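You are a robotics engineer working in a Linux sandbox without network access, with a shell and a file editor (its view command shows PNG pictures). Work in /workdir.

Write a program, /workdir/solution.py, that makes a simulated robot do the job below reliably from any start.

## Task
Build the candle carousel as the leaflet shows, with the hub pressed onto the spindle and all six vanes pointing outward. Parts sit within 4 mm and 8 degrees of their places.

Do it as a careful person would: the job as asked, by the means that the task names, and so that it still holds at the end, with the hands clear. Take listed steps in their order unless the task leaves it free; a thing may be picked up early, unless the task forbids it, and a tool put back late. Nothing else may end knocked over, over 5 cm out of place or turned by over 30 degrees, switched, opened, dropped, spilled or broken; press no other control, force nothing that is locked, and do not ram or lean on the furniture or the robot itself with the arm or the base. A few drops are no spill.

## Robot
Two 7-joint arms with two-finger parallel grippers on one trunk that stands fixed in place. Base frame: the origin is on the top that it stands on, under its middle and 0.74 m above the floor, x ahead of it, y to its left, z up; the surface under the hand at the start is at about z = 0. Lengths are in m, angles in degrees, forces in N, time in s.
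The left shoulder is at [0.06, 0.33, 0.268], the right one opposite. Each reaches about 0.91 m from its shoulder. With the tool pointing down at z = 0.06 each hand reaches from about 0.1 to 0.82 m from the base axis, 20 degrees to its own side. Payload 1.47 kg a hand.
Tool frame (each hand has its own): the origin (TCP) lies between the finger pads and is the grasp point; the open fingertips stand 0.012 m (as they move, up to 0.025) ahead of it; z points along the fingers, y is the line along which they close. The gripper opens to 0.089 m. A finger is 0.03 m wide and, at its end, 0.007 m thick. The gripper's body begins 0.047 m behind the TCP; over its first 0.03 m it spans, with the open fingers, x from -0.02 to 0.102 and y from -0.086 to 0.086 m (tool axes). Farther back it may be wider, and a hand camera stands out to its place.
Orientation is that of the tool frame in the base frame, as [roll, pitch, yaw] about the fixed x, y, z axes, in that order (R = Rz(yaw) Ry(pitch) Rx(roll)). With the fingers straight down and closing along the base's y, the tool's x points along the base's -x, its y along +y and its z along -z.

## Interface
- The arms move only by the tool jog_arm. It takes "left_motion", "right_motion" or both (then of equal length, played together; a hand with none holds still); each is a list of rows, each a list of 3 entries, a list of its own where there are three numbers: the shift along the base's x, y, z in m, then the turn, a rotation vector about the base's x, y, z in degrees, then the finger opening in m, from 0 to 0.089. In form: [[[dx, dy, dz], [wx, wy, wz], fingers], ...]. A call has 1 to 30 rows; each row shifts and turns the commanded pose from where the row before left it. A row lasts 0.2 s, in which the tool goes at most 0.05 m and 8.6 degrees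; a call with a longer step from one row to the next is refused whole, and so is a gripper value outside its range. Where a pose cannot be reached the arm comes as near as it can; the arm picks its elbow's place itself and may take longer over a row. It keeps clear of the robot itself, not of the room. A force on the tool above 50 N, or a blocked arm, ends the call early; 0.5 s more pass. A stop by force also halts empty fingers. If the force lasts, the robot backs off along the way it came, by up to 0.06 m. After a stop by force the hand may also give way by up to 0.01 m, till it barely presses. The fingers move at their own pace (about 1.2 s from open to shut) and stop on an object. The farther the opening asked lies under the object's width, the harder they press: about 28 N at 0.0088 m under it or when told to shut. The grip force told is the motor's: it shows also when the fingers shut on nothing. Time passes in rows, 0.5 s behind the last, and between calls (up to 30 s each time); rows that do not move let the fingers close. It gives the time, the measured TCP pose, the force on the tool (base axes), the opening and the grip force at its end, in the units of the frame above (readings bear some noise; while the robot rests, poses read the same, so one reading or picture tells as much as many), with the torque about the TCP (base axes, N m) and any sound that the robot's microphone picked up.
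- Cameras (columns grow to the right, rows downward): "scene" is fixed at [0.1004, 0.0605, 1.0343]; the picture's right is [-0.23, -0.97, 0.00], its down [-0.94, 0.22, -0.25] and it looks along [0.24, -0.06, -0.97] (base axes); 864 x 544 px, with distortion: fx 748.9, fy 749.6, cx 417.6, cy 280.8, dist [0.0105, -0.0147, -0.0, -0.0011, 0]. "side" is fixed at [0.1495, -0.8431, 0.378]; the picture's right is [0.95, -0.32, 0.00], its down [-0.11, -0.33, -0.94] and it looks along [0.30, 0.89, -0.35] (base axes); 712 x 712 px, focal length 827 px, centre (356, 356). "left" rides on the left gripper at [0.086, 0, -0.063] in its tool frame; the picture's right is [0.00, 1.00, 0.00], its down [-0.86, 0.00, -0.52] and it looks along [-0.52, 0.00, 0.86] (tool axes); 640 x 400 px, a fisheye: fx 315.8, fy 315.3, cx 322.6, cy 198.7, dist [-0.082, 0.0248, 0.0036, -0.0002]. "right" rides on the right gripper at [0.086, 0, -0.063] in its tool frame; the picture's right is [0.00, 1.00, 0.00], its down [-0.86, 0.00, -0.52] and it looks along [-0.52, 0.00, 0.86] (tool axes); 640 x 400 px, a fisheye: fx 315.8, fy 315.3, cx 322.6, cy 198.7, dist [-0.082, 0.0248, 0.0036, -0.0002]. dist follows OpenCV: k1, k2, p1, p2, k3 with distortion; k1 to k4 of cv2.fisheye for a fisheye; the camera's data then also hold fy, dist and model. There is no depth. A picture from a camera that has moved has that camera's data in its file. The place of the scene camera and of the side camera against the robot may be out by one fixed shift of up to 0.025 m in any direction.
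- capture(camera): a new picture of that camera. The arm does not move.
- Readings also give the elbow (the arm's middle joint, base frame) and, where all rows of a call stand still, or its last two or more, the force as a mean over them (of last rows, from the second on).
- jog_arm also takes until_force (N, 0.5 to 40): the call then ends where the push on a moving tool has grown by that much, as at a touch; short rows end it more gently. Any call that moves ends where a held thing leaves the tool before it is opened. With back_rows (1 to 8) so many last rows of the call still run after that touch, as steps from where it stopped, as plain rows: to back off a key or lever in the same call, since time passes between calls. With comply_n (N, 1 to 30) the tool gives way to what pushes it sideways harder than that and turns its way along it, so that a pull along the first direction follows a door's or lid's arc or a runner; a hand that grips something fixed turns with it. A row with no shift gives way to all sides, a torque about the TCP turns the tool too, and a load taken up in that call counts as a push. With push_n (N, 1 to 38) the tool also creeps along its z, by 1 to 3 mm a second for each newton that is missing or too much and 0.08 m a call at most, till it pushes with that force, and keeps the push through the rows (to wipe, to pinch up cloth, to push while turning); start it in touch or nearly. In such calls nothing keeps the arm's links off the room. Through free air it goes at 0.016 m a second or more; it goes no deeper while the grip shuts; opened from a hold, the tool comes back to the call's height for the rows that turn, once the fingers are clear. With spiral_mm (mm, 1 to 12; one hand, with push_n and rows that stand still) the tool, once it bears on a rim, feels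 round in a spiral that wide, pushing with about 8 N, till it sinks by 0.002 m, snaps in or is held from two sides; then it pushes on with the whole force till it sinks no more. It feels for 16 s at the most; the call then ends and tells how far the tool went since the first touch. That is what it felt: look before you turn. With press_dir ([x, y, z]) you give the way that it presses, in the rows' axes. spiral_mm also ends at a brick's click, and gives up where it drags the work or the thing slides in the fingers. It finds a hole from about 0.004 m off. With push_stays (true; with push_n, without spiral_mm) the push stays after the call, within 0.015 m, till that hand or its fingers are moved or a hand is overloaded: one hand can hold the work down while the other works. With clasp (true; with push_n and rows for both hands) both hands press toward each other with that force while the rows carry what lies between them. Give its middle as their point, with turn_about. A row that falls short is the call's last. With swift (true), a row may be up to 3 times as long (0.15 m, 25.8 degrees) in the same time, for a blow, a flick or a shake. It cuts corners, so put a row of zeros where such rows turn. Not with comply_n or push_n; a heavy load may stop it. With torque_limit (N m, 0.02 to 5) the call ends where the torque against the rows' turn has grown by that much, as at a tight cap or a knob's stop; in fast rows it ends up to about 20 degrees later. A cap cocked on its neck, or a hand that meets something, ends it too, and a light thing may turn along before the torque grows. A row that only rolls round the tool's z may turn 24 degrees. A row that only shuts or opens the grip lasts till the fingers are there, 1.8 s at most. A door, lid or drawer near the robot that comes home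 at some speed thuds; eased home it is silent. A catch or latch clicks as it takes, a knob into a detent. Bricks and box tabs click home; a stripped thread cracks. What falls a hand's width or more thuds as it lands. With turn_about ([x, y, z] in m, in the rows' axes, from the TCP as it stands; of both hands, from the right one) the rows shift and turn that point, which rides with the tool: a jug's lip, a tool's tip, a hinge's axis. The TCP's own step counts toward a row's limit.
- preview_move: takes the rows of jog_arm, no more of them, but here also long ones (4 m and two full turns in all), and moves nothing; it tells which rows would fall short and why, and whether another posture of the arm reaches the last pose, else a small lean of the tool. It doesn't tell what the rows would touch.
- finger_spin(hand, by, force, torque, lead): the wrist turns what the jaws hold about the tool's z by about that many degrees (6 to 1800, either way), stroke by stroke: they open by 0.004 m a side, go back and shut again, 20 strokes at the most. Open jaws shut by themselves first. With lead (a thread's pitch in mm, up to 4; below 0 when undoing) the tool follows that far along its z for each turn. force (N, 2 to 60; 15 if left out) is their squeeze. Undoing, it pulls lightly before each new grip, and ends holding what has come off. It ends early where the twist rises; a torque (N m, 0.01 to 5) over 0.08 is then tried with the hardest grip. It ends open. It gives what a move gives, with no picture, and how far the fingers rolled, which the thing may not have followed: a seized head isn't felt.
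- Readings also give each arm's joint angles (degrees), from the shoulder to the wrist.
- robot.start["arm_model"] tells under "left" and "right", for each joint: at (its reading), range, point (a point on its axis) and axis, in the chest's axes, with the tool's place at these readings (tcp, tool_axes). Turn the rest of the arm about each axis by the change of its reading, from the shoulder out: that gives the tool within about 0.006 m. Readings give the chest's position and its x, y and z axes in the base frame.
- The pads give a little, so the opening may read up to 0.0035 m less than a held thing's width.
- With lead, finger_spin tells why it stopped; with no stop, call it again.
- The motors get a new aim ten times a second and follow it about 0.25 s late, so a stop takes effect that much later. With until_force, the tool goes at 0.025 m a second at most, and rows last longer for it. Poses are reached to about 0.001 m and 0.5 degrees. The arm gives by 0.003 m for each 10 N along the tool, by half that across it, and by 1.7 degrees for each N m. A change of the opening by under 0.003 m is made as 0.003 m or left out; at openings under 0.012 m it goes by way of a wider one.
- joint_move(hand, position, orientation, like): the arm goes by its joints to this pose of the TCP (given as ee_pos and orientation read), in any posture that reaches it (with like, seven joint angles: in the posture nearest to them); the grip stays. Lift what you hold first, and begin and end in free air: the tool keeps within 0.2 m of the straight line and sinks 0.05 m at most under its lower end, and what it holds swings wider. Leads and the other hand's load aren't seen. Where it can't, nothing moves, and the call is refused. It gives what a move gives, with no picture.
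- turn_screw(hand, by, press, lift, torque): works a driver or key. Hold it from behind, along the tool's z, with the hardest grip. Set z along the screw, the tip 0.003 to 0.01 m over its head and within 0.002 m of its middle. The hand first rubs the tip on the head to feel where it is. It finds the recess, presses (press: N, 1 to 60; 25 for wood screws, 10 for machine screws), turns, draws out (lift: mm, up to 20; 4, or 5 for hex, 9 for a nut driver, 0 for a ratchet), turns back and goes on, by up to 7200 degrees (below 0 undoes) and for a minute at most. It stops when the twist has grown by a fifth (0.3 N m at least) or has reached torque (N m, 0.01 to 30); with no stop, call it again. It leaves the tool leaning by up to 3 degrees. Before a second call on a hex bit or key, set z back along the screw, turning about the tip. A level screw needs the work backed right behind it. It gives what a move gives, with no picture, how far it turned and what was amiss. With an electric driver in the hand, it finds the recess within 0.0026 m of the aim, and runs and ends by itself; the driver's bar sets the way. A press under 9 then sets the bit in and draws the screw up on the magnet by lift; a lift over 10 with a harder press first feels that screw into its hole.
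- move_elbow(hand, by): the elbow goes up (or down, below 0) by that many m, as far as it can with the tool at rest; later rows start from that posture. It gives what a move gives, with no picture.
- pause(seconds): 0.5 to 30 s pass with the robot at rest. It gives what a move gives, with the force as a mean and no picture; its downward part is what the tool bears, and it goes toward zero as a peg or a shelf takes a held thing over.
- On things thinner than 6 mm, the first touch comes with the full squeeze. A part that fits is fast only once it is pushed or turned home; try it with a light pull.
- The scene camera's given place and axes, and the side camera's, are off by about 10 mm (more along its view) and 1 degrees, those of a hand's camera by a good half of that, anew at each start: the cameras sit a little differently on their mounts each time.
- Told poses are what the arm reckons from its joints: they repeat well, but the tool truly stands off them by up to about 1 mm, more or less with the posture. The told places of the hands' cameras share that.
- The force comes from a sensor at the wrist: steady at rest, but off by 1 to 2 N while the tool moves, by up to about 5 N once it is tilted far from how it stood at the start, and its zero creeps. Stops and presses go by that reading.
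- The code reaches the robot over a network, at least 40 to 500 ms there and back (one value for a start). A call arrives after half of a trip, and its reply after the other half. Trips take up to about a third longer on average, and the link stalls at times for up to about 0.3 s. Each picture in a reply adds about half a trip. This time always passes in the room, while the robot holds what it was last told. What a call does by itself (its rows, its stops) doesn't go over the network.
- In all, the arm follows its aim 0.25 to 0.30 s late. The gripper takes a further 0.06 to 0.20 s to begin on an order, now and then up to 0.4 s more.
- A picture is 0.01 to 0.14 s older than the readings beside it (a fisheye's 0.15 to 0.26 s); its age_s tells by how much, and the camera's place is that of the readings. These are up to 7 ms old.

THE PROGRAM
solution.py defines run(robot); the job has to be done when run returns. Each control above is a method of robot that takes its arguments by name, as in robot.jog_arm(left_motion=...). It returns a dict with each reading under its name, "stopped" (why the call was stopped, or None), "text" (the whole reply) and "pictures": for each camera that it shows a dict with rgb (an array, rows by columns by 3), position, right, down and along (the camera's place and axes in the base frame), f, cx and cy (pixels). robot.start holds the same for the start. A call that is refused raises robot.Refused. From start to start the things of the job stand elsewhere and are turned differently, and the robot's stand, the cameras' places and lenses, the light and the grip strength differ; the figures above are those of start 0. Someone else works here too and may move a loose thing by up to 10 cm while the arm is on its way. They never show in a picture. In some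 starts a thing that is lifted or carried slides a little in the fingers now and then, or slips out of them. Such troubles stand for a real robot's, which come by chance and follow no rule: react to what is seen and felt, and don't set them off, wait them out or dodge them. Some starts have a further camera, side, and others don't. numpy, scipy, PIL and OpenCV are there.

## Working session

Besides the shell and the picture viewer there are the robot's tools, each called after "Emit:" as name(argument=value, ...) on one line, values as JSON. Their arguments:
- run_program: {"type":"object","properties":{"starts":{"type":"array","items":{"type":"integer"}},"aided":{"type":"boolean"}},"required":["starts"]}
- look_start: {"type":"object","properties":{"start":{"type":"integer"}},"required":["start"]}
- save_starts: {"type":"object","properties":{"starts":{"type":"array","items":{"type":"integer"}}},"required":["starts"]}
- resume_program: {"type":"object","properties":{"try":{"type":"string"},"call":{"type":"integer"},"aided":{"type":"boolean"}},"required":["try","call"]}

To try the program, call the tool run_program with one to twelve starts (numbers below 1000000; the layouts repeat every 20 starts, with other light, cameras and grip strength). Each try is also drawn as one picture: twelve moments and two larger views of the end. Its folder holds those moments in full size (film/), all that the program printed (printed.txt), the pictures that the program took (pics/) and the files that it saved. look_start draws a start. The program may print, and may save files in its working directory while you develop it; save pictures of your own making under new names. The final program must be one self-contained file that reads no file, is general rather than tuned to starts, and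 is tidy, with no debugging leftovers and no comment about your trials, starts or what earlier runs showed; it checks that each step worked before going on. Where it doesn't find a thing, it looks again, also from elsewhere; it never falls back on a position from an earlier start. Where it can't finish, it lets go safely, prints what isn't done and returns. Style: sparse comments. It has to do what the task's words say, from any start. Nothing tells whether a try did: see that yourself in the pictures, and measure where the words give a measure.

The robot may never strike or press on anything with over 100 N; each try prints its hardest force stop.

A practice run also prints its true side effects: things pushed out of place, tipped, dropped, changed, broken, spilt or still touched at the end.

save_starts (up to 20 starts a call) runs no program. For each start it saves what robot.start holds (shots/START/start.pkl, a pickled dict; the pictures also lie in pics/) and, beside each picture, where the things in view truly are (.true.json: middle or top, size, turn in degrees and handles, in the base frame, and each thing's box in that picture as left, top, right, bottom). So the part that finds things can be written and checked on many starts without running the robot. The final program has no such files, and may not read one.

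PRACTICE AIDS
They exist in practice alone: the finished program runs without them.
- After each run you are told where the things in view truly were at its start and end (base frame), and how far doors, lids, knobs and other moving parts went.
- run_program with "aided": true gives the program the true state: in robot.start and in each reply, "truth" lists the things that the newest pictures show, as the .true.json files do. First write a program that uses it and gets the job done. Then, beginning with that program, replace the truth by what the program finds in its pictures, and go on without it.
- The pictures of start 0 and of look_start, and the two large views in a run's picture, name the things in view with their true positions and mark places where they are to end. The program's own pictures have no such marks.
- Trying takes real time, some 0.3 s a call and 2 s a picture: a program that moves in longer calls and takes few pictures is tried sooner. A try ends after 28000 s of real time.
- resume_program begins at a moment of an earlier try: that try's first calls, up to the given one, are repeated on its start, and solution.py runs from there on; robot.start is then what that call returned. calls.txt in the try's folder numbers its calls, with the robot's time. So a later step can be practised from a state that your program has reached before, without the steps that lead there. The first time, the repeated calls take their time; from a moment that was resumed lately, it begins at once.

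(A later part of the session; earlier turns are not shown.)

```bash
cd /workdir; wc -l src/*.py dev/shim.py; cat build.py; cat src/a_core.py
```

```text
  204 src/a_core.py
  264 src/b_parts.py
  228 src/c_vision.py
  138 src/d_arm.py
  164 src/e_world.py
  705 src/f_job.py
  168 dev/shim.py
 1871 total
"""python3 build.py [final] [NAME=value ...]: joins src/ into solution.py; lines ending in #dev are for development only."""
import glob, re, sys
def source(final=False, **flags):
    text = ''.join(open(f).read() for f in sorted(glob.glob('/workdir/src/*.py')))
    if final:
        return ''.join(l for l in text.splitlines(True) if not l.rstrip().endswith('#dev'))
    flags = dict(dict(RESUME=None, STOP=None, DROP=None, REPLAY=False), **flags)
    return text + open('/workdir/dev/shim.py').read() + ''.join(f'{k} = {v!r}\n' for k, v in flags.items())
if __name__ == '__main__':
    flags = dict(a.split('=') for a in sys.argv[1:] if '=' in a)
    text = source('final' in sys.argv, **flags)
    compile(text, 'solution.py', 'exec')
    open('/workdir/solution.py', 'w').write(text)
    print(len(text.splitlines()), 'lines')
"""Builds the candle carousel: pillars, tree spindle, bridge, tapers, hub and vanes, in the leaflet's order."""
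import copy

import cv2
import numpy as np
from scipy.spatial.transform import Rotation

MM = 0.001
X, Y, Z = np.eye(3)


# ---------------------------------------------------------------- geometry

def frame(at=(0, 0, 0), axes=None):
    T = np.eye(4)
    T[:3, 3] = at
    if axes is not None:
        T[:3, :3] = axes
    return T


def turn(vector):
    """Rotation matrix of a rotation vector in degrees."""
    return cv2.Rodrigues(np.radians(np.asarray(vector, float)))[0]


def turn_of(axes):
    return Rotation.from_matrix(axes).as_rotvec(degrees=True)


def swing(a, b):
    """Rotation vector of the shortest turn from direction a to direction b."""
    axis = np.cross(a, b)
    return unit(axis) * np.degrees(np.arctan2(np.linalg.norm(axis), np.dot(a, b)))


def inverse(T):
    return frame(-T[:3, :3].T @ T[:3, 3], T[:3, :3].T)


def apply(T, points):
    return np.asarray(points) @ T[:3, :3].T + T[:3, 3]


def nudge(x):
    """Frame of a shift x[:3] in mm and a turn x[3:6] in degrees."""
    return frame(np.asarray(x[:3]) * MM, turn(x[3:6]))


def shifted(T, x):
    """T shifted (mm) and turned about its own origin (degrees), both in the base's axes."""
    return frame(T[:3, 3] + np.asarray(x[:3]) * MM, turn(x[3:6]) @ T[:3, :3])


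def offset(A, B):
    """The shift and turn with which shifted takes A to B."""
    return np.r_[(B[:3, 3] - A[:3, 3]) / MM, turn_of(B[:3, :3] @ A[:3, :3].T)]


def spin(angle):
    return frame(axes=turn(Z * angle))


def about(point, vector):
    """A turn about a point given in mm."""
    return frame(np.array(point) * MM, turn(vector)) @ frame(np.array(point) * -MM)


def raised(T, height):
    return frame(Z * height) @ T


def unit(v):
    return v / np.maximum(np.linalg.norm(v, axis=-1, keepdims=True), 1e-12)


def wrap(angle, period=360.0):
    return (angle + period / 2) % period - period / 2


def heading(v):
    return float(np.degrees(np.arctan2(v[1], v[0])))


def level(angle):
    return np.array([np.cos(np.radians(angle)), np.sin(np.radians(angle)), 0.0])


def apart(A, B):
    return float(np.linalg.norm(A[:3, 3] - B[:3, 3]))


def lean(T):
    return float(np.linalg.norm(swing(T[:3, 2], Z)))


# ---------------------------------------------------------------- shapes (given in mm)
# An outline has rows of: point, step along the edge, outward direction, tone.
# A tone weighs how the inside differs from the outside: brighter, yellower, or either way in brightness.

BRIGHT, DARK = (1, 0, 0), (-1, 0, 0)
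BRASS, WAX, PALE, WALNUT, RED = (0.8, 0.3, 0), (0, 0.55, 0.3), (0.1, 1.5, 0.25), (0, -1.2, 0.5), (0, -0.4, 0)
BIRCH, LIGHT_WOOD, EITHER = (0.3, 1.0, 0.3), (0.3, 0.8, 0.6), (0, 0, 1)


def outline(points, steps, outward, tone):
    return np.column_stack(np.broadcast_arrays(points * MM, steps * MM, outward, np.array(tone, float)))


def circle(radius, z, at=(0, 0), count=24):
    a = np.arange(count) * 2 * np.pi / count
    return np.column_stack([np.cos(a), np.sin(a), 0 * a]) * radius + [*at, z]


def ring(radius, z, tone, at=(0, 0), count=24):
    out = circle(1, 0, count=count)
    return outline(circle(radius, z, at, count), np.cross(Z, out) * 2 * np.pi * radius / count, out, tone)


def line(a, b, outward, tone, count=6):
    a, b = np.array(a, float), np.array(b, float)
    share = (np.arange(count)[:, None] + 0.5) / count
    return outline(a + share * (b - a), (b - a) / count, np.array(outward, float), tone)


def flanks(eye, profile, tone, pitch=5.0):
    """Both silhouette lines of an upright turned shape with a profile of (z, radius) sections."""
    e, rows = eye / MM, []
    for (z0, r0), (z1, r1) in zip(profile, profile[1:]):
        reach = r0 + (r1 - r0) * (e[2] - z0) / (z1 - z0)
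        half = np.degrees(np.arccos(np.clip(reach / np.hypot(e[0], e[1]), -1, 1)))
        for out in (level(heading(e) - half), level(heading(e) + half)):
            rows.append(line(out * r0 + Z * z0, out * r1 + Z * z1, out, tone, int(np.ceil((z1 - z0) / pitch))))
    return np.vstack(rows)


def arc(eye, radius, z, side, tone, count=8, width=65):
    """The stretch of a circle that bounds a turned shape at its foot (side 1) or at its head (side -1)."""
    out = np.copysign(1, side * (eye[2] - z * MM)) * np.array([level(heading(eye) + a) for a in np.linspace(-width, width, count)])
    return outline(out * radius + Z * z, np.cross(Z, out) * radius * np.radians(2 * width) / count, out - side * Z, tone)


def box_outline(eye, low, high, tone, pitch=3.0):
    """The edges of a box between a face that the eye sees and one that it does not."""
    e, corners, rows = eye / MM, np.array([low, high], float), []
    seen = np.array([e < low, e > high])
    for i, j, k in ((0, 1, 2), (1, 2, 0), (2, 0, 1)):
        for a, b in ((0, 0), (0, 1), (1, 0), (1, 1)):
            if seen[a, i] != seen[b, j]:
                ends, out = corners.copy(), np.zeros(3)
                ends[:, i], ends[:, j], out[i], out[j] = corners[a, i], corners[b, j], a - 0.5, b - 0.5
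                ends[:, k] += 1, -1
                rows.append(line(*ends, out, tone, int(np.ceil((high[k] - low[k]) / pitch))))
    return np.vstack(rows)


# A solid is convex and has rows of a normal and an offset, with normal . p + offset <= 0 inside.

def block(low, high):
    return np.column_stack([np.vstack([np.eye(3), -np.eye(3)]), np.r_[np.negative(high), low] * MM])


def post(low, high, at=(0, 0)):
    (z0, r0), (z1, r1) = low, high
    normals = circle(1, (r0 - r1) / (z1 - z0), count=14)
    sides = np.column_stack([normals, -(normals @ [*at, z0] + 0.974 * r0) * MM])
    return np.vstack([sides, [0, 0, 1, -z1 * MM], [0, 0, -1, z0 * MM]])


def placed(solids, T):
    back = inverse(T)
    return [solid @ back for solid in solids]


def hidden(eye, points, solids):
    """Which points lie behind one of the solids, seen from the eye."""
    out = np.zeros(len(points), bool)
    for solid in solids:
        start = solid[:, :3] @ eye + solid[:, 3] + 0.3 * MM
        rate = (points - eye) @ solid[:, :3].T
        cross = -start / np.where(np.abs(rate) < 1e-9, 1e-9, rate)
        enter = np.where(rate <= -1e-9, cross, 0).max(axis=1)
        leave = np.where(rate > -1e-9, cross, 1).min(axis=1)
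        out |= enter < np.minimum(leave, 1)
    return out


def balls(points, radius):
    """Rows of a centre and a radius: the room that a thing takes up."""
    return np.column_stack([points, np.full(len(points), radius)]) * MM


def probes(inside, outside, bright=0.0, yellow=0.0):
    """Rows of two points and the weights that scale the step in colour between them to about one."""
    inside, outside = np.broadcast_arrays(np.atleast_2d(inside), np.atleast_2d(outside))
    return np.column_stack([inside * MM, outside * MM, np.tile([bright, yellow], (len(inside), 1))])


def stem_probes(heights, offset, **step):
    return np.vstack([probes([0, 0, z], circle(offset, z, count=4), **step) for z in heights])


def side_probes(points, offset, **step):
    return np.vstack([probes(point, [point - Y * offset, point + Y * offset], **step) for point in np.array(points, float)])
```

```bash
cd /workdir; cat src/b_parts.py
```

```text
# ---------------------------------------------------------------- the hand and the parts

DOWN = np.diag([-1.0, 1.0, -1.0])
MOUNT = frame([0.0863, 0, -0.0631], turn(Y * -31.13) @ turn(Z * 90))


def fingertip(gap):
    """How far the fingertips stand ahead of the TCP at an opening, both in mm."""
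    return np.sqrt(51 ** 2 - (gap / 2 - 10.5) ** 2) - 27.7


def finger_outline(gap):
    tip, rows = fingertip(gap), []
    for s in (-1, 1):
        y = s * (gap / 2 + 0.2)
        rows += [line((-15, y, tip - 22), (-15, y, tip - 3), (0, -s, 0), DARK, 10),
                 line((-12, y, tip + 0.3), (12, y, tip + 0.3), (0, -s, 1), DARK, 10),
                 line((15, y + s * 3, tip - 0.15), (15, y + s * 6, tip - 0.15), Z, DARK, 4),
                 line((15, y + s * 7.1, tip - 9), (15, y + s * 7.1, tip - 1), Y * s, DARK, 6)]
    return np.vstack(rows)


def finger_solids(gap):
    tip, solids = fingertip(gap), []
    for s in (-1, 1):
        for width, inner, outer, end in ((15.5, -0.6, 8.5, tip + 1.5), (12, 0, 17, tip - 6), (19, 1, 26, -14), (19, 1, 50, -28)):
            low, high = sorted([s * (gap / 2 + inner), s * (gap / 2 + outer)])
            solids.append(block((-width, low, -80), (width, high, end)))
    return solids


def hand_boxes(gap):
    """Low and high corners of the boxes that hold the fingers, gripper, camera and wrist."""
    tip, h = fingertip(gap) + 1, gap / 2
    return np.array([[(-15, -h - 7, -22), (15, h + 7, tip)], [(-10, -h - 15, -22), (10, h + 15, tip - 8)],
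                     [(-18, -h - 32, -40), (18, h + 32, -18)], [(-22, -h - 46, -77), (22, h + 46, -40)],
                     [(-48, -58, -130), (48, 58, -77)], [(60, -20, -90), (104, 20, -45)],
                     [(30, -12, -135), (90, 12, -70)], [(-62, -62, -310), (62, 62, -130)]]) * MM


def hold(at, tilt=0.0, yaw=0.0):
    """A tool pose in a part's frame: the camera is on the part's -x side at yaw 0, and tilt lowers it."""
    return frame(np.array(at) * MM, turn(Z * yaw) @ turn(Y * -tilt) @ DOWN)


def slanted(z, tilt, depth):
    """A tilted hold in which the pads' leading corner reaches past the part's z axis by a depth."""
    s, c = np.sin(np.radians(tilt)), np.cos(np.radians(tilt))
    return hold((depth - 23 * s - 15 * abs(c), 0, z + 23 * c - 15 * s * np.clip(3 * c, -1, 1)), tilt)


def pinching(at, closing, toward, depth, tilts=(90,)):
    """Tool poses that close along one direction on a point, and come at it about along another."""
    place = frame(np.array(at) * MM, np.column_stack([toward, closing, np.cross(toward, closing)]))
    return [place @ slanted(0, tilt, depth) @ spin(a) for tilt in tilts for a in (0, 180)]


def lying(z, pitch=90.0):
    return frame(Z * z * MM, turn(Y * pitch))


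class Kind:
    """What is known of a kind of part.

    rests, marks: how it stands at first, and the probes that find it there; rack: the height of what it stands in.
    falls, flips, trail: the same for a fallen part, with its look-alike turns; the first fall suits a hold.
    holds, slants: tool poses for mounting it; pinches: more of them, only for laying it out anew.
    """
    rack, plugs, slants = 0, [], []
    slides = [(0.6, 0.4, -9, 0.02), (3, 5, -30, 0.09)]


class Base(Kind):
    name, turns, cell = 'base', range(0, 180, 3), 3
    rests = [frame()]
    spread = (4, 4, 0.5, 0.1, 0.1, 3)
    cups = [level(a)[:2] * 82 for a in (45, 135, 225, 315)]
    edges = np.vstack([ring(102, 22, WALNUT, count=60), ring(8.1, 32.5, BRASS)]
                      + [ring(5.1, 22, DARK, (x, 0), 16) for x in (-62, 62)]
                      + [ring(r, z, BRASS, c) for c in cups for r, z in ((17.05, 25.6), (10.1, 40.1))])
    solids = [post((0, 102), (22, 102))] + [post((22, 10.1), (40, 10.1), c) for c in cups]
    room = np.vstack([balls(circle(90, 11, count=30), 12), balls(circle(62, 11, count=20), 11)]
                     + [balls([[*c, 28]], 15) for c in cups])
    marks = np.vstack([probes(circle(13, 26, c, 6), circle(23, 22, c, 6), yellow=2) for c in cups]
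                      + [probes(circle(5, 32, count=4), circle(16, 22, count=4), yellow=2)]
                      + [probes([x, 0, 22], circle(10, 22, (x, 0), 4), bright=-2) for x in (-62, 62)])

    @staticmethod
    def outline(eye):
        return Base.edges


class Pillar(Kind):
    name, turns, cell = 'pillar', [0], 2
    notch, depth, slack, squeeze = 15, 15, 5, 0
    rests, rack = [frame(Z * 5 * MM)], 20
    spread = (4, 4, 0.4, 0.2, 0.2, 0)
    width, opening, symmetry = 18, 38, 15
    holds, slants = [hold((0, 0, 157))], [slanted(147, tilt, 6) for tilt in (45, 60, 30)]
    pinches = [T for z in (88, 48, 128) for T in pinching(Z * z, Y, X, 5, (90, 70, 110))]
    shaft = [(41, 7.0), (52, 7.6), (68, 8.4), (85, 7.9), (100, 7.4), (116, 6.95), (130, 6.8)]
    solids = [post((0, 4.6), (15, 4.6)), post((15, 9), (35, 9)), post((35, 6.8), (137, 6.8)),
              post((137, 9), (160, 9)), post((160, 3.8), (174, 3.4))]
    room = balls([[0, 0, z] for z in range(6, 172, 11)], 9)
    marks = stem_probes(range(35, 166, 13), 17, yellow=6)
    falls, flips = [lying(9), lying(28)], [frame(), about((0, 0, 88), Y * 180)]
    trail = np.vstack([side_probes([Z * z for z in range(8, 175, 16)], 16, bright=1.5, yellow=3),
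                       probes([Z * 10, Z * 20, Z * 155, Z * 167], [Z * -10, Z * -16, Z * 193, Z * 187], bright=1.5, yellow=3)])

    @staticmethod
    def outline(eye):
        return np.vstack([flanks(eye, [(2, 4.6), (13, 4.6)], PALE, 3), arc(eye, 4, 0, 1, PALE, 4),
                          flanks(eye, [(16, 9), (34, 9)], PALE), flanks(eye, Pillar.shaft, PALE, 8),
                          flanks(eye, [(138, 9), (159, 9)], PALE, 3), flanks(eye, [(161, 3.95), (171, 3.95), (177, 2.3)], PALE, 3),
                          arc(eye, 9, 15, 1, PALE), arc(eye, 9, 160, -1, PALE, 10), arc(eye, 9, 160, 1, EITHER),
                          arc(eye, 2.3, 177.3, -1, PALE, 4)])


class Taper(Kind):
    name, turns, cell = 'taper', [0], 2
    notch, depth, slack, squeeze = 15, 18, 2, 9
    rests, rack = [frame(Z * 4 * MM)], 20
    spread = (4, 4, 0.4, 0.3, 0.3, 0)
    width, opening, symmetry = 14, 32, 15
    holds, slants = [hold((0, 0, 67), tilt) for tilt in (10, 20, 30)], [slanted(57, tilt, 4.5) for tilt in (45, 30)]
    pinches = [T for z in (36, 18, 54) for T in pinching(Z * z, Y, X, 4, (90, 70, 110))]
    solids = [post((0, 6.8), (68, 6.8)), post((68, 6.8), (79, 2.5))]
    slides = Kind.slides[:1]
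    room = balls([[0, 0, z] for z in range(6, 82, 9)], 7)
    marks = stem_probes(range(30, 75, 8), 14, yellow=1.5)
    falls, flips = [lying(7), lying(28)], [frame(), about((0, 0, 38), Y * 180)]
    trail = np.vstack([side_probes([Z * z for z in range(6, 72, 9)], 13, yellow=1.5),
                       probes([Z * 5, Z * 9, Z * 66, Z * 70], [Z * -7, Z * -11, Z * 91, Z * 87], yellow=1.5)])

    @staticmethod
    def outline(eye):
        return np.vstack([flanks(eye, [(2, 6.75), (14, 6.95), (66, 6.95), (75, 5.6), (79.5, 2.4)], WAX, 3.5),
                          arc(eye, 6.4, 0.9, 1, WAX, 10), arc(eye, 2, 79.9, -1, WAX, 4)])


class Spindle(Kind):
    name, turns, cell = 'spindle', [0], 2
    notch, depth, slack, squeeze = 15, 26.5, 5, 0
    rests, rack = [frame(Z * 4 * MM)], 30
    spread = (4, 4, 0.4, 0.3, 0.3, 0)
    width, opening, symmetry = 5, 30, 15
    holds, slants = [hold((0, 0, 196))], [slanted(180, tilt, 8) for tilt in (45, 60, 30)]
    pinches = [T for z in (152, 180) for T in pinching(Z * z, Y, X, 5)]
    solids = [post((29, 44), (35, 44)), post((108, 7.7), (132, 7.7)), post((35, 2.5), (219, 2.5))]
    room = np.vstack([balls(circle(36, 34, count=14), 9), balls(circle(27, 58, count=8), 14), balls(circle(27, 82, count=8), 10),
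                      balls([[0, 0, z] for z in (112, 128)], 9), balls([[0, 0, z] for z in (3, 15, *range(140, 220, 7))], 4)])
    marks = np.vstack([probes(circle(40, 35, count=16), circle(50, 35, count=16), bright=2, yellow=2),
                       stem_probes((112, 120, 128), 15, yellow=-1.5)])
    falls, flips = [lying(51, 103), lying(50, 95), lying(25, 55)], [frame()]
    trail = np.vstack([side_probes([Z * z for z in (112, 117, 123, 128)], 15, yellow=-1.5),
                       side_probes([Z * z for z in (8, 145, 165, 185, 205)], 9, bright=2),
                       probes([[0, y, 32] for y in (-40, -33, 33, 40)], [[0, y, 32] for y in (-52, -58, 58, 52)], bright=1.5, yellow=3)])

    @staticmethod
    def outline(eye):
        return np.vstack([arc(eye, 44.7, 30.5, 1, BRIGHT, 20, 80), arc(eye, 44.7, 34, -1, BRIGHT, 20, 80),
                          flanks(eye, [(110, 8), (130, 8)], RED, 2),
                          arc(eye, 7, 108, 1, RED), arc(eye, 7, 132, -1, RED),
                          flanks(eye, [(3, 2.4), (19, 2.4)], EITHER, 4), flanks(eye, [(138, 2.4), (218, 2.4)], EITHER, 4),
                          arc(eye, 2, 219.5, -1, EITHER, 3)])


class Bridge(Kind):
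    name, turns, cell = 'bridge', range(0, 180, 3), 2
    notch, depth, slack, squeeze = 180, 60, 5, 0
    rests = [frame()]
    spread = (4, 4, 0.4, 0.2, 0.2, 4)
    width, opening, symmetry = 22, 44, 180
    holds = [hold((-32, 0, 26))]
    pinches = [T for x in (0, -45, 45) for T in pinching((x, 0, 6), Y, -Z, 3, (90, 70, 110))]
    edges = np.vstack([ring(4, 12, DARK, (x, 0), 20) for x in (-62, 62)] + [ring(2.5, 12, DARK, count=16)]
                      + [line((-74, 11 * s, 12), (74, 11 * s, 12), Y * s, WALNUT, 20) for s in (-1, 1)]
                      + [line((76 * s, -9, 12), (76 * s, 9, 12), X * s, WALNUT, 4) for s in (-1, 1)])
    solids = [block((-76, -11, 0), (76, 11, 12))]
    plugs = [post((9, 5.5), (14, 5.5), (x, 0)) for x in (-62, 0, 62)]
    room = balls([[x, y, 6] for x in range(-70, 71, 10) for y in (-5, 5)], 7)
    marks = np.vstack([probes([x, 0, 12], [[x - 9, 0, 12], [x + 9, 0, 12], [x, 7, 12], [x, -7, 12]], bright=-2.5) for x in (-62, 0, 62)]
                      + [probes([x, 5 * s, 12], [x, 20 * s, 6], yellow=-7) for x in (-70, -45, -20, 20, 45, 70) for s in (-1, 1)])
    falls, flips, trail = [frame(Z * z * MM) for z in (0, 12, 24, 175)], [frame()], marks

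    @staticmethod
    def outline(eye):
        return Bridge.edges


class Hub(Kind):
    name, turns, cell = 'hub', range(0, 60, 6), 2
    notch, depth, slack, squeeze = 60, 23, 5, 0
    rests = [frame()]
    spread = (4, 4, 0.4, 0.2, 0.2, 6)
    width, opening, symmetry = 56, 80, 60
    top, socket = 24, 19
    holds = [hold((0, 0, 24), 0, yaw) for yaw in (0, 20, 40)]
    pinches = [T for a in range(0, 180, 15) for b in range(0, 360, 20) for T in pinching(Z * 12, level(a), turn(level(a) * b) @ Z, 10)]
    edges = np.vstack([ring(28.05, 24, BRIGHT, count=48)]
                      + [line(c + 3.7 * u - 2.6 * v, c + 3.7 * u + 2.6 * v, u, DARK, 3)
                         for a in range(0, 360, 60) for c in [level(a) * 19 + Z * 23.3]
                         for b in range(a, a + 360, 90) for u, v in [(level(b), level(b + 90))]])
    solids = [post((0, 28), (23.2, 28)), post((24, 8.5), (33, 8.5)), post((33, 8.5), (41, 4))]
    room = np.vstack([balls(circle(17, 12, count=10), 13), balls([[0, 0, 32]], 9)])
    marks = np.vstack([probes(circle(19, 23, count=6), circle(19, 24, count=12)[1::2], bright=-1.5),
                       probes(circle(19, 23, count=6), circle(26, 24, count=6), bright=-1.5),
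                       probes(circle(24, 24, count=12)[1::2], circle(44, 12, count=12)[1::2], bright=2.5),
                       probes([0, 0, 30], circle(19, 24, count=12)[1::4], yellow=3)])
    falls = [frame(Z * z * MM) for z in (0, 14, 30)]
    flips = [about((0, 0, 12), level(a) * b) @ spin(a) for a in range(0, 360, 30) for b in (10, 90, 146)]
    trail = probes(circle(9, 12, count=10), circle(40, 12, count=10), bright=2)

    @staticmethod
    def outline(eye):
        if unit(eye)[2] > 0.6:
            return Hub.edges
        return np.vstack([arc(eye, 28, 0, 1, LIGHT_WOOD, 20, 85), arc(eye, 28, 24, -1, LIGHT_WOOD, 20, 85),
                          flanks(eye, [(1, 28), (23, 28)], LIGHT_WOOD, 3), flanks(eye, [(25, 8.5), (33, 8.3), (40, 4.5)], WAX, 3)])


class Vane(Kind):
    """Its frame lies on the peg's axis under the stem, with x toward the blade's tip."""
    name, turns, cell = 'vane', range(0, 360, 5), 3
    notch, depth, slack, squeeze = 360, 15, 5, 0
    rests, rack = [frame(Z * 28 * MM, turn(Y * 2.5))], 28
    spread = (4, 4, 1, 1.5, 1.5, 4)
    width, opening, symmetry = 10, 23, 360
    holds = [hold((18.5, 0, 25.9)), hold((21, 0, 27.5), -10), hold((24.3, 0, 28.5), -20)]
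    pinches = (pinching((0, 0, -7), X, Z, 4.5, range(30, 151, 15))
               + [T for a in range(0, 360, 90) for T in pinching((21, 0, 5.5), turn(X * a) @ Y, turn(X * a) @ Z, 2, (90, 75, 105))])
    blade = frame(Z * 5.5 * MM, turn(X * 25))
    solids = [block((-4.5, -5, 0), (41.5, 5, 11))] + placed([block((37, -9, -1), (95, 9, 1))], blade)
    slides = [(0.6, 0.4, -9, 0.02), (0.7, 4, -0.1, 0.05)]
    room = np.vstack([balls([[x, 0, 5.5] for x in range(0, 42, 8)], 6), balls([[0, 0, -4], [0, 0, -11]], 4.5),
                      balls(apply(blade, np.array([[48, 0, 0], [62, 7, 0], [62, -7, 0], [76, 11, 0], [76, -11, 0],
                                                   [88, 14, 0], [88, 0, 0], [88, -14, 0]]) * MM) / MM, 8)])
    marks = np.vstack([probes([x, 0, 11], [[x, -15, 9], [x, 15, 9]], bright=2) for x in (0, 10, 20, 30)]
                      + [probes([0, 0, 11], [-15, 0, 9], bright=2)]
                      + [probes([x, s * (w - 5), 5.5 + s * 0.45 * (w - 5)], [x, s * (w + 7), 5.5 + s * 0.45 * w], bright=1.6)
                         for x, w in ((50, 11.5), (65, 14.5), (78, 17), (88, 19)) for s in (-1, 1)]
                      + [probes([91, y, 5.5 + 0.45 * y], [102, y, 5.5 + 0.45 * y], bright=1.6) for y in (-10, 0, 10)])
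    falls = [frame(Z * 14 * MM, turn(Y * 11) @ turn(X * -25))] + [frame(Z * z * MM) for z in (3, 190, 230)]
    flips = [about((0, 0, 5.5), X * a) for a in range(0, 360, 36)]
    trail = np.vstack([side_probes([[x, 0, 5.5] for x in (0, 10, 20, 30)], 14, bright=2.2),
                       side_probes([[x, 0, 5.5] for x in (50, 62, 74, 86)], 27, bright=1.8),
                       probes([[x, 0, 5.5] for x in (0, 4, 84, 90)], [[x, 0, 5.5] for x in (-12, -16, 108, 104)], bright=2)])

    @staticmethod
    def outline(eye):
        e, across, up = eye / MM, Vane.blade[:3, 1], Vane.blade[:3, 2]
        over, stem = np.copysign(1, (e - Z * 5.5) @ up), box_outline(eye, (-4.5, -5.05, 0), (41.5, 5.05, 11), LIGHT_WOOD, 3.5)
        rows = [stem[stem[:, 0] < 35 * MM], box_outline(eye, (-3.5, -3.55, -14.1), (3.5, 3.55, -2), BIRCH, 2)]
        for s in (-1, 1):
            face = Z * 5.5 + up * over * (-0.9 if s * e @ across > 16 else 0.9)
            rows.append(line(face + X * 39 + across * s * 10.1, face + X * 89 + across * s * 21.6, across * s, LIGHT_WOOD, 14))
        face, z = Z * 5.5 + up * over * (-0.9 if e[0] > 96 else 0.9), 11 * (e[2] > 5.5)
        rows += [line(face + X * 96.1 - across * 17, face + X * 96.1 + across * 17, X, LIGHT_WOOD, 10),
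                 line((41.5, -4, z), (41.5, 4, z), X, EITHER, 5)]
        if e[0] < -4.5:
            rows.append(line((-4.5, -4, z), (-4.5, 4, z), -X, EITHER, 5))
        return np.vstack(rows)
```

```bash
cd /workdir; cat src/c_vision.py
```

```text
# ---------------------------------------------------------------- pictures

class Shot:
    """A hand camera's picture with its lens, the poses that the robot told and the fingers' opening."""

    def __init__(self, picture, reading, gap):
        raw = picture['rgb'].astype(np.float32)
        self.rgb = cv2.GaussianBlur(raw, (0, 0), 0.6)
        logs = np.log(cv2.GaussianBlur(raw, (0, 0), 1.0) + 6)
        self.tones = np.dstack([logs[..., :2].mean(axis=2), logs @ np.float32([-1, 2, -1])])
        self.focal = np.array([picture['f'], picture.get('fy', picture['f'])])
        self.centre = np.array([picture['cx'], picture['cy']])
        self.dist = np.asarray(picture['dist'], float)
        axes = np.column_stack([picture['right'], picture['down'], picture['along']])
        self.told = frame(picture['position'], Rotation.from_matrix(axes).as_matrix())
        self.reading, self.gap = reading, gap

    def correct(self, told_mount, fix):
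        self.tool = self.told @ inverse(told_mount)
        self.fingers = placed(finger_solids(self.gap), self.tool)
        self.pose = self.tool @ MOUNT @ fix
        self.view = inverse(self.pose)

    def without(self, balls):
        """A copy that shows nothing where these balls are."""
        points, mask = apply(self.view, balls[:, :3]), np.zeros(self.rgb.shape[:2], np.uint8)
        for (u, v), radius in zip(self.project(points), balls[:, 3] / np.linalg.norm(points, axis=1) * self.focal[0]):
            cv2.circle(mask, (int(u), int(v)), int(radius), 1, -1)
        shot = copy.copy(self)
        shot.tones = np.where(mask[..., None], np.float32(np.nan), self.tones)
        return shot

    def project(self, points):
        """Pixels of points given in the camera's frame."""
        across = np.maximum(np.hypot(points[..., 0], points[..., 1]), 1e-9)
        a = np.arctan2(across, points[..., 2])
        b, k = a * a, self.dist
        scale = a * (1 + b * (k[0] + b * (k[1] + b * (k[2] + b * k[3])))) / across
        return points[..., :2] * scale[..., None] * self.focal + self.centre

    def covers(self, pixels, margin=4):
        height, width = self.rgb.shape[:2]
        u, v = pixels[..., 0], pixels[..., 1]
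        return ((u > margin) & (u < width - 1 - margin) & (v > margin) & (v < height - 1 - margin)
                & (np.linalg.norm(pixels - self.centre, axis=-1) < 0.485 * width - margin))

    def remoteness(self, point):
        """The distance to a point, which counts for more if the picture does not show it."""
        eye = self.pose[:3, 3]
        shown = self.covers(self.project(apply(self.view, point)), 35) and not hidden(eye, point[None], self.fingers)[0]
        return np.linalg.norm(point - eye) + (not shown)

    @staticmethod
    def sample(image, pixels):
        pixels = pixels.astype(np.float32)
        return cv2.remap(image, pixels[..., 0], pixels[..., 1], cv2.INTER_LINEAR, borderMode=cv2.BORDER_REPLICATE)

    def layer(self, grid, z, image):
        """The picture laid onto a grid at one height; not a number where it shows nothing of it."""
        points = grid + Z * z
        pixels = self.project(apply(self.view, points))
        sparse = points[::3, ::3]
        behind = hidden(self.pose[:3, 3], sparse.reshape(-1, 3), self.fingers).reshape(sparse.shape[:2])
        behind = behind.repeat(3, 0).repeat(3, 1)[:grid.shape[0], :grid.shape[1]]
        out = self.sample(image, pixels)
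        out[behind | ~self.covers(pixels)] = np.nan
        return out

    def trace(self, rows, T):
        """Pixels, steps along the edge and outward normals of an outline whose frame is T in the camera's."""
        at = self.project(apply(T, rows[:, :3]))
        along = self.project(apply(T, rows[:, :3] + 0.1 * rows[:, 3:6])) - at
        out = self.project(apply(T, rows[:, :3] + 1e-4 * rows[:, 6:9])) - at
        normal = unit(along)[:, ::-1] * [1, -1]
        span = np.clip(4 * np.linalg.norm(along, axis=1, keepdims=True), 1.0, 3.5)
        return at, unit(along) * span, normal * np.where(np.sum(normal * out, axis=1) < 0, -1, 1)[:, None]

    def slopes(self, at, along, normal, tone, reach):
        """Offsets along each normal, and how steeply the colour falls there as the tone asks."""
        steps = np.arange(-reach - 1.5, reach + 1.6, 0.5)
        path = at[:, None] + steps[:, None] * normal[:, None]
        colour = sum(self.sample(self.rgb, path + k * along[:, None]) for k in (-1, -0.5, 0, 0.5, 1)) / 5
        mean = colour.mean(axis=1, keepdims=True) + 12
        fall = colour[:, :-4] - colour[:, 4:]
        bright, yellow = fall.sum(axis=2) / mean.sum(axis=2), (fall / mean) @ [-1, 2, -1]
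        return steps[2:-2], tone[:, :1] * bright + tone[:, 1:2] * yellow + tone[:, 2:] * np.abs(bright)

    def edges(self, at, along, normal, tone, reach):
        """Offset and contrast of the best edge within reach along each normal."""
        steps, slope = self.slopes(at, along, normal, tone, reach)
        steps, before, middle, after = steps[1:-1], slope[:, :-2], slope[:, 1:-1], slope[:, 2:]
        peaks = np.where((middle >= before) & (middle > after) & (middle > 0), middle, 0)
        best = np.argmax(peaks * np.exp(-0.7 * (steps / reach) ** 2), axis=1)
        i = np.arange(len(at)), best
        bend = np.minimum(before[i] - 2 * middle[i] + after[i], -1e-6)
        return steps[best] + np.clip(0.25 * (before[i] - after[i]) / bend, -0.5, 0.5), peaks[i]


class Fit:
    """Robust least-squares match of outlines to pictures.

    A view is (shot, place, shape, solids): place(x) is the shape's frame in the camera's, shape(eye) is its
    outline and the solids, in its frame, may hide it. x has a prior about zero; a spread of zero fixes it.
    """

    def __init__(self, views, spread, start=None, reaches=(6, 4, 2.5, 2)):
        self.views, spread = views, np.asarray(spread, float)
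        self.x = np.zeros(len(spread)) if start is None else np.array(start, float)
        free = np.flatnonzero(spread)
        # The last unknown lets all edges lie a little out or in, as blur and shading make them.
        prior = np.diag(np.r_[spread[free], 0.15] ** -2.0)
        self.error = spread.copy()
        for reach in reaches:
            self.marks = [self.measure(view, reach) for view in views]
            trust = np.concatenate([mark[3] for mark in self.marks])
            miss = self.misses(self.x)
            slopes = np.column_stack([(self.misses(self.x + 0.01 * e) - miss) / 0.01 for e in np.eye(len(spread))[free]]
                                     + [np.ones(len(miss))])
            step = np.zeros(len(prior))
            for width in np.array([1.0, 0.7, 0.5, 0.45, 0.45, 0.45]) * reach:
                weight = 2.5 * trust / (1 + ((miss + slopes @ step) / width) ** 2) ** 2
                normal = slopes.T @ (slopes * weight[:, None]) + prior
                step = -np.linalg.solve(normal, slopes.T @ (weight * miss) + prior @ np.r_[self.x[free], 0])
            self.x[free] += step[:-1]
            self.error[free] = np.sqrt(np.diag(np.linalg.inv(normal)))[:-1]
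        self.good = (np.abs(miss + slopes @ step) < 1.0) & (trust > 0.3)
        self.count, self.faults = int(self.good.sum()), int((~self.good).sum())
        self.score = self.count / max(len(self.good), 20)

    def merit(self):
        return self.count - self.faults

    def measure(self, view, reach):
        shot, place, shape, solids = view
        T = place(self.x)
        eye = inverse(T)[:3, 3]
        rows = shape(eye)
        at, along, normal = shot.trace(rows, T)
        seen = np.flatnonzero(shot.covers(at) & ~hidden(eye, rows[:, :3], solids))
        if not len(seen):
            return rows[seen, :3], at[seen], normal[seen], np.zeros(0)
        offset, contrast = shot.edges(at[seen], along[seen], normal[seen], rows[seen, 9:], reach)
        return rows[seen, :3], at[seen] + offset[:, None] * normal[seen], normal[seen], np.clip((contrast - 0.03) / 0.12, 0, 1)

    def misses(self, x):
        return np.concatenate([np.sum((shot.project(apply(place(x), points)) - found) * normal, axis=1)
                               for (shot, place, _, _), (points, found, normal, _) in zip(self.views, self.marks)])


def likeliest(shot, rows, frames, count=3):
    """Indices of the frames (in the camera's) at which an outline best lies on the picture's edges."""
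    scores = []
    for T in frames:
        at, _, normal = shot.trace(rows, T)
        ends = shot.sample(shot.tones, np.stack([at - 2.5 * normal, at + 2.5 * normal], axis=1))
        fall = ends[:, 0] - ends[:, 1]
        slope = np.sum(fall * rows[:, 9:11], axis=1) + rows[:, 11] * np.abs(fall[:, 0])
        scores.append(np.mean(np.clip(slope, -0.1, 0.35) * shot.covers(at)))
    return np.argsort(scores)[::-1][:count]


def agreement(step):
    return np.clip(np.minimum(step, 4 - step), -0.5, 1)


def resemblance(shots, marks, poses):
    """How well the pictures show a part at each of many poses."""
    points = np.array([apply(T, marks[:, :6].reshape(-1, 3)) for T in poses])
    total, seen = 0, 0
    for shot in shots:
        pixels = shot.project(apply(shot.view, points))
        tones = shot.sample(shot.tones, pixels)
        step = np.sum((tones[:, ::2] - tones[:, 1::2]) * marks[:, 6:], axis=2)
        shown = shot.covers(pixels) & ~hidden(shot.pose[:3, 3], points.reshape(-1, 3), shot.fingers).reshape(len(poses), -1)
        valid = shown[:, ::2] & shown[:, 1::2] & (step == step)
        total, seen = total + np.sum(agreement(step), axis=1, where=valid), seen + valid.sum(axis=1)
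    return total / np.maximum(seen, 0.85 * min(len(shots), 2) * len(marks))


def climb(shots, marks, pose, sizes):
    """The likeliest pose near a given one, by ever smaller random steps."""
    random, middle = np.random.default_rng(0), frame(marks[:, :3].mean(axis=0))
    best = [pose @ middle]
    for size in sizes:
        poses = best + [shifted(T, size * random.normal(size=6) * [1, 1, 1.5, 1.5, 1.5, 1]) for T in best * (120 // len(best))]
        scores = resemblance(shots, marks, np.array(poses) @ inverse(middle))
        best = [poses[i] for i in np.argsort(-scores)[:6]]
    return best[0] @ inverse(middle)


def search(shots, marks, rest, turns, low, high, count=8, cell=2 * MM):
    """The best-scoring places of a part that rests in a given way between two corners of the table."""
    pad = int(np.ceil(np.abs(apply(rest, marks[:, :6].reshape(-1, 3))[:, :2]).max() * 1.42 / cell)) + 1
    size = np.ceil((np.array(high) - low) / cell).astype(int)
    xs, ys = (low[k] + cell * np.arange(-pad, size[k] + pad) for k in (0, 1))
    grid = np.stack(np.broadcast_arrays(xs[:, None], ys[None], 0.0), axis=-1)
    layers = {}

    def window(k, point, weights):
        key = k, round(point[2] / cell)
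        if key not in layers:
            layers[key] = shots[k].layer(grid, key[1] * cell, shots[k].tones)
        if key + weights not in layers:
            layers[key + weights] = layers[key] @ np.float32(weights)
        i, j = pad + np.round(point[:2] / cell).astype(int)
        return layers[key + weights][i:i + size[0], j:j + size[1]]

    best, best_turn = np.full(size, -1, np.float32), np.zeros(size)
    for angle in turns:
        T = spin(angle) @ rest
        total, seen = np.zeros(size, np.float32), np.zeros(size, np.float32)
        for inside, outside, weights in zip(apply(T, marks[:, :3]), apply(T, marks[:, 3:6]), marks[:, 6:]):
            for k in range(len(shots)):
                step = window(k, inside, tuple(weights)) - window(k, outside, tuple(weights))
                valid = step == step
                np.add(total, agreement(step), out=total, where=valid)
                seen += valid
        score = total / np.maximum(seen, 0.85 * min(len(shots), 2) * len(marks))
        best_turn[score > best] = angle
        best = np.maximum(best, score)
    found = []
    for _ in range(count):
        i, j = np.unravel_index(np.argmax(best), best.shape)
        found.append((float(best[i, j]), frame(grid[i + pad, j + pad]) @ spin(best_turn[i, j]) @ rest))
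        best[max(i - 10, 0):i + 11, max(j - 10, 0):j + 11] = -1
    return found
```

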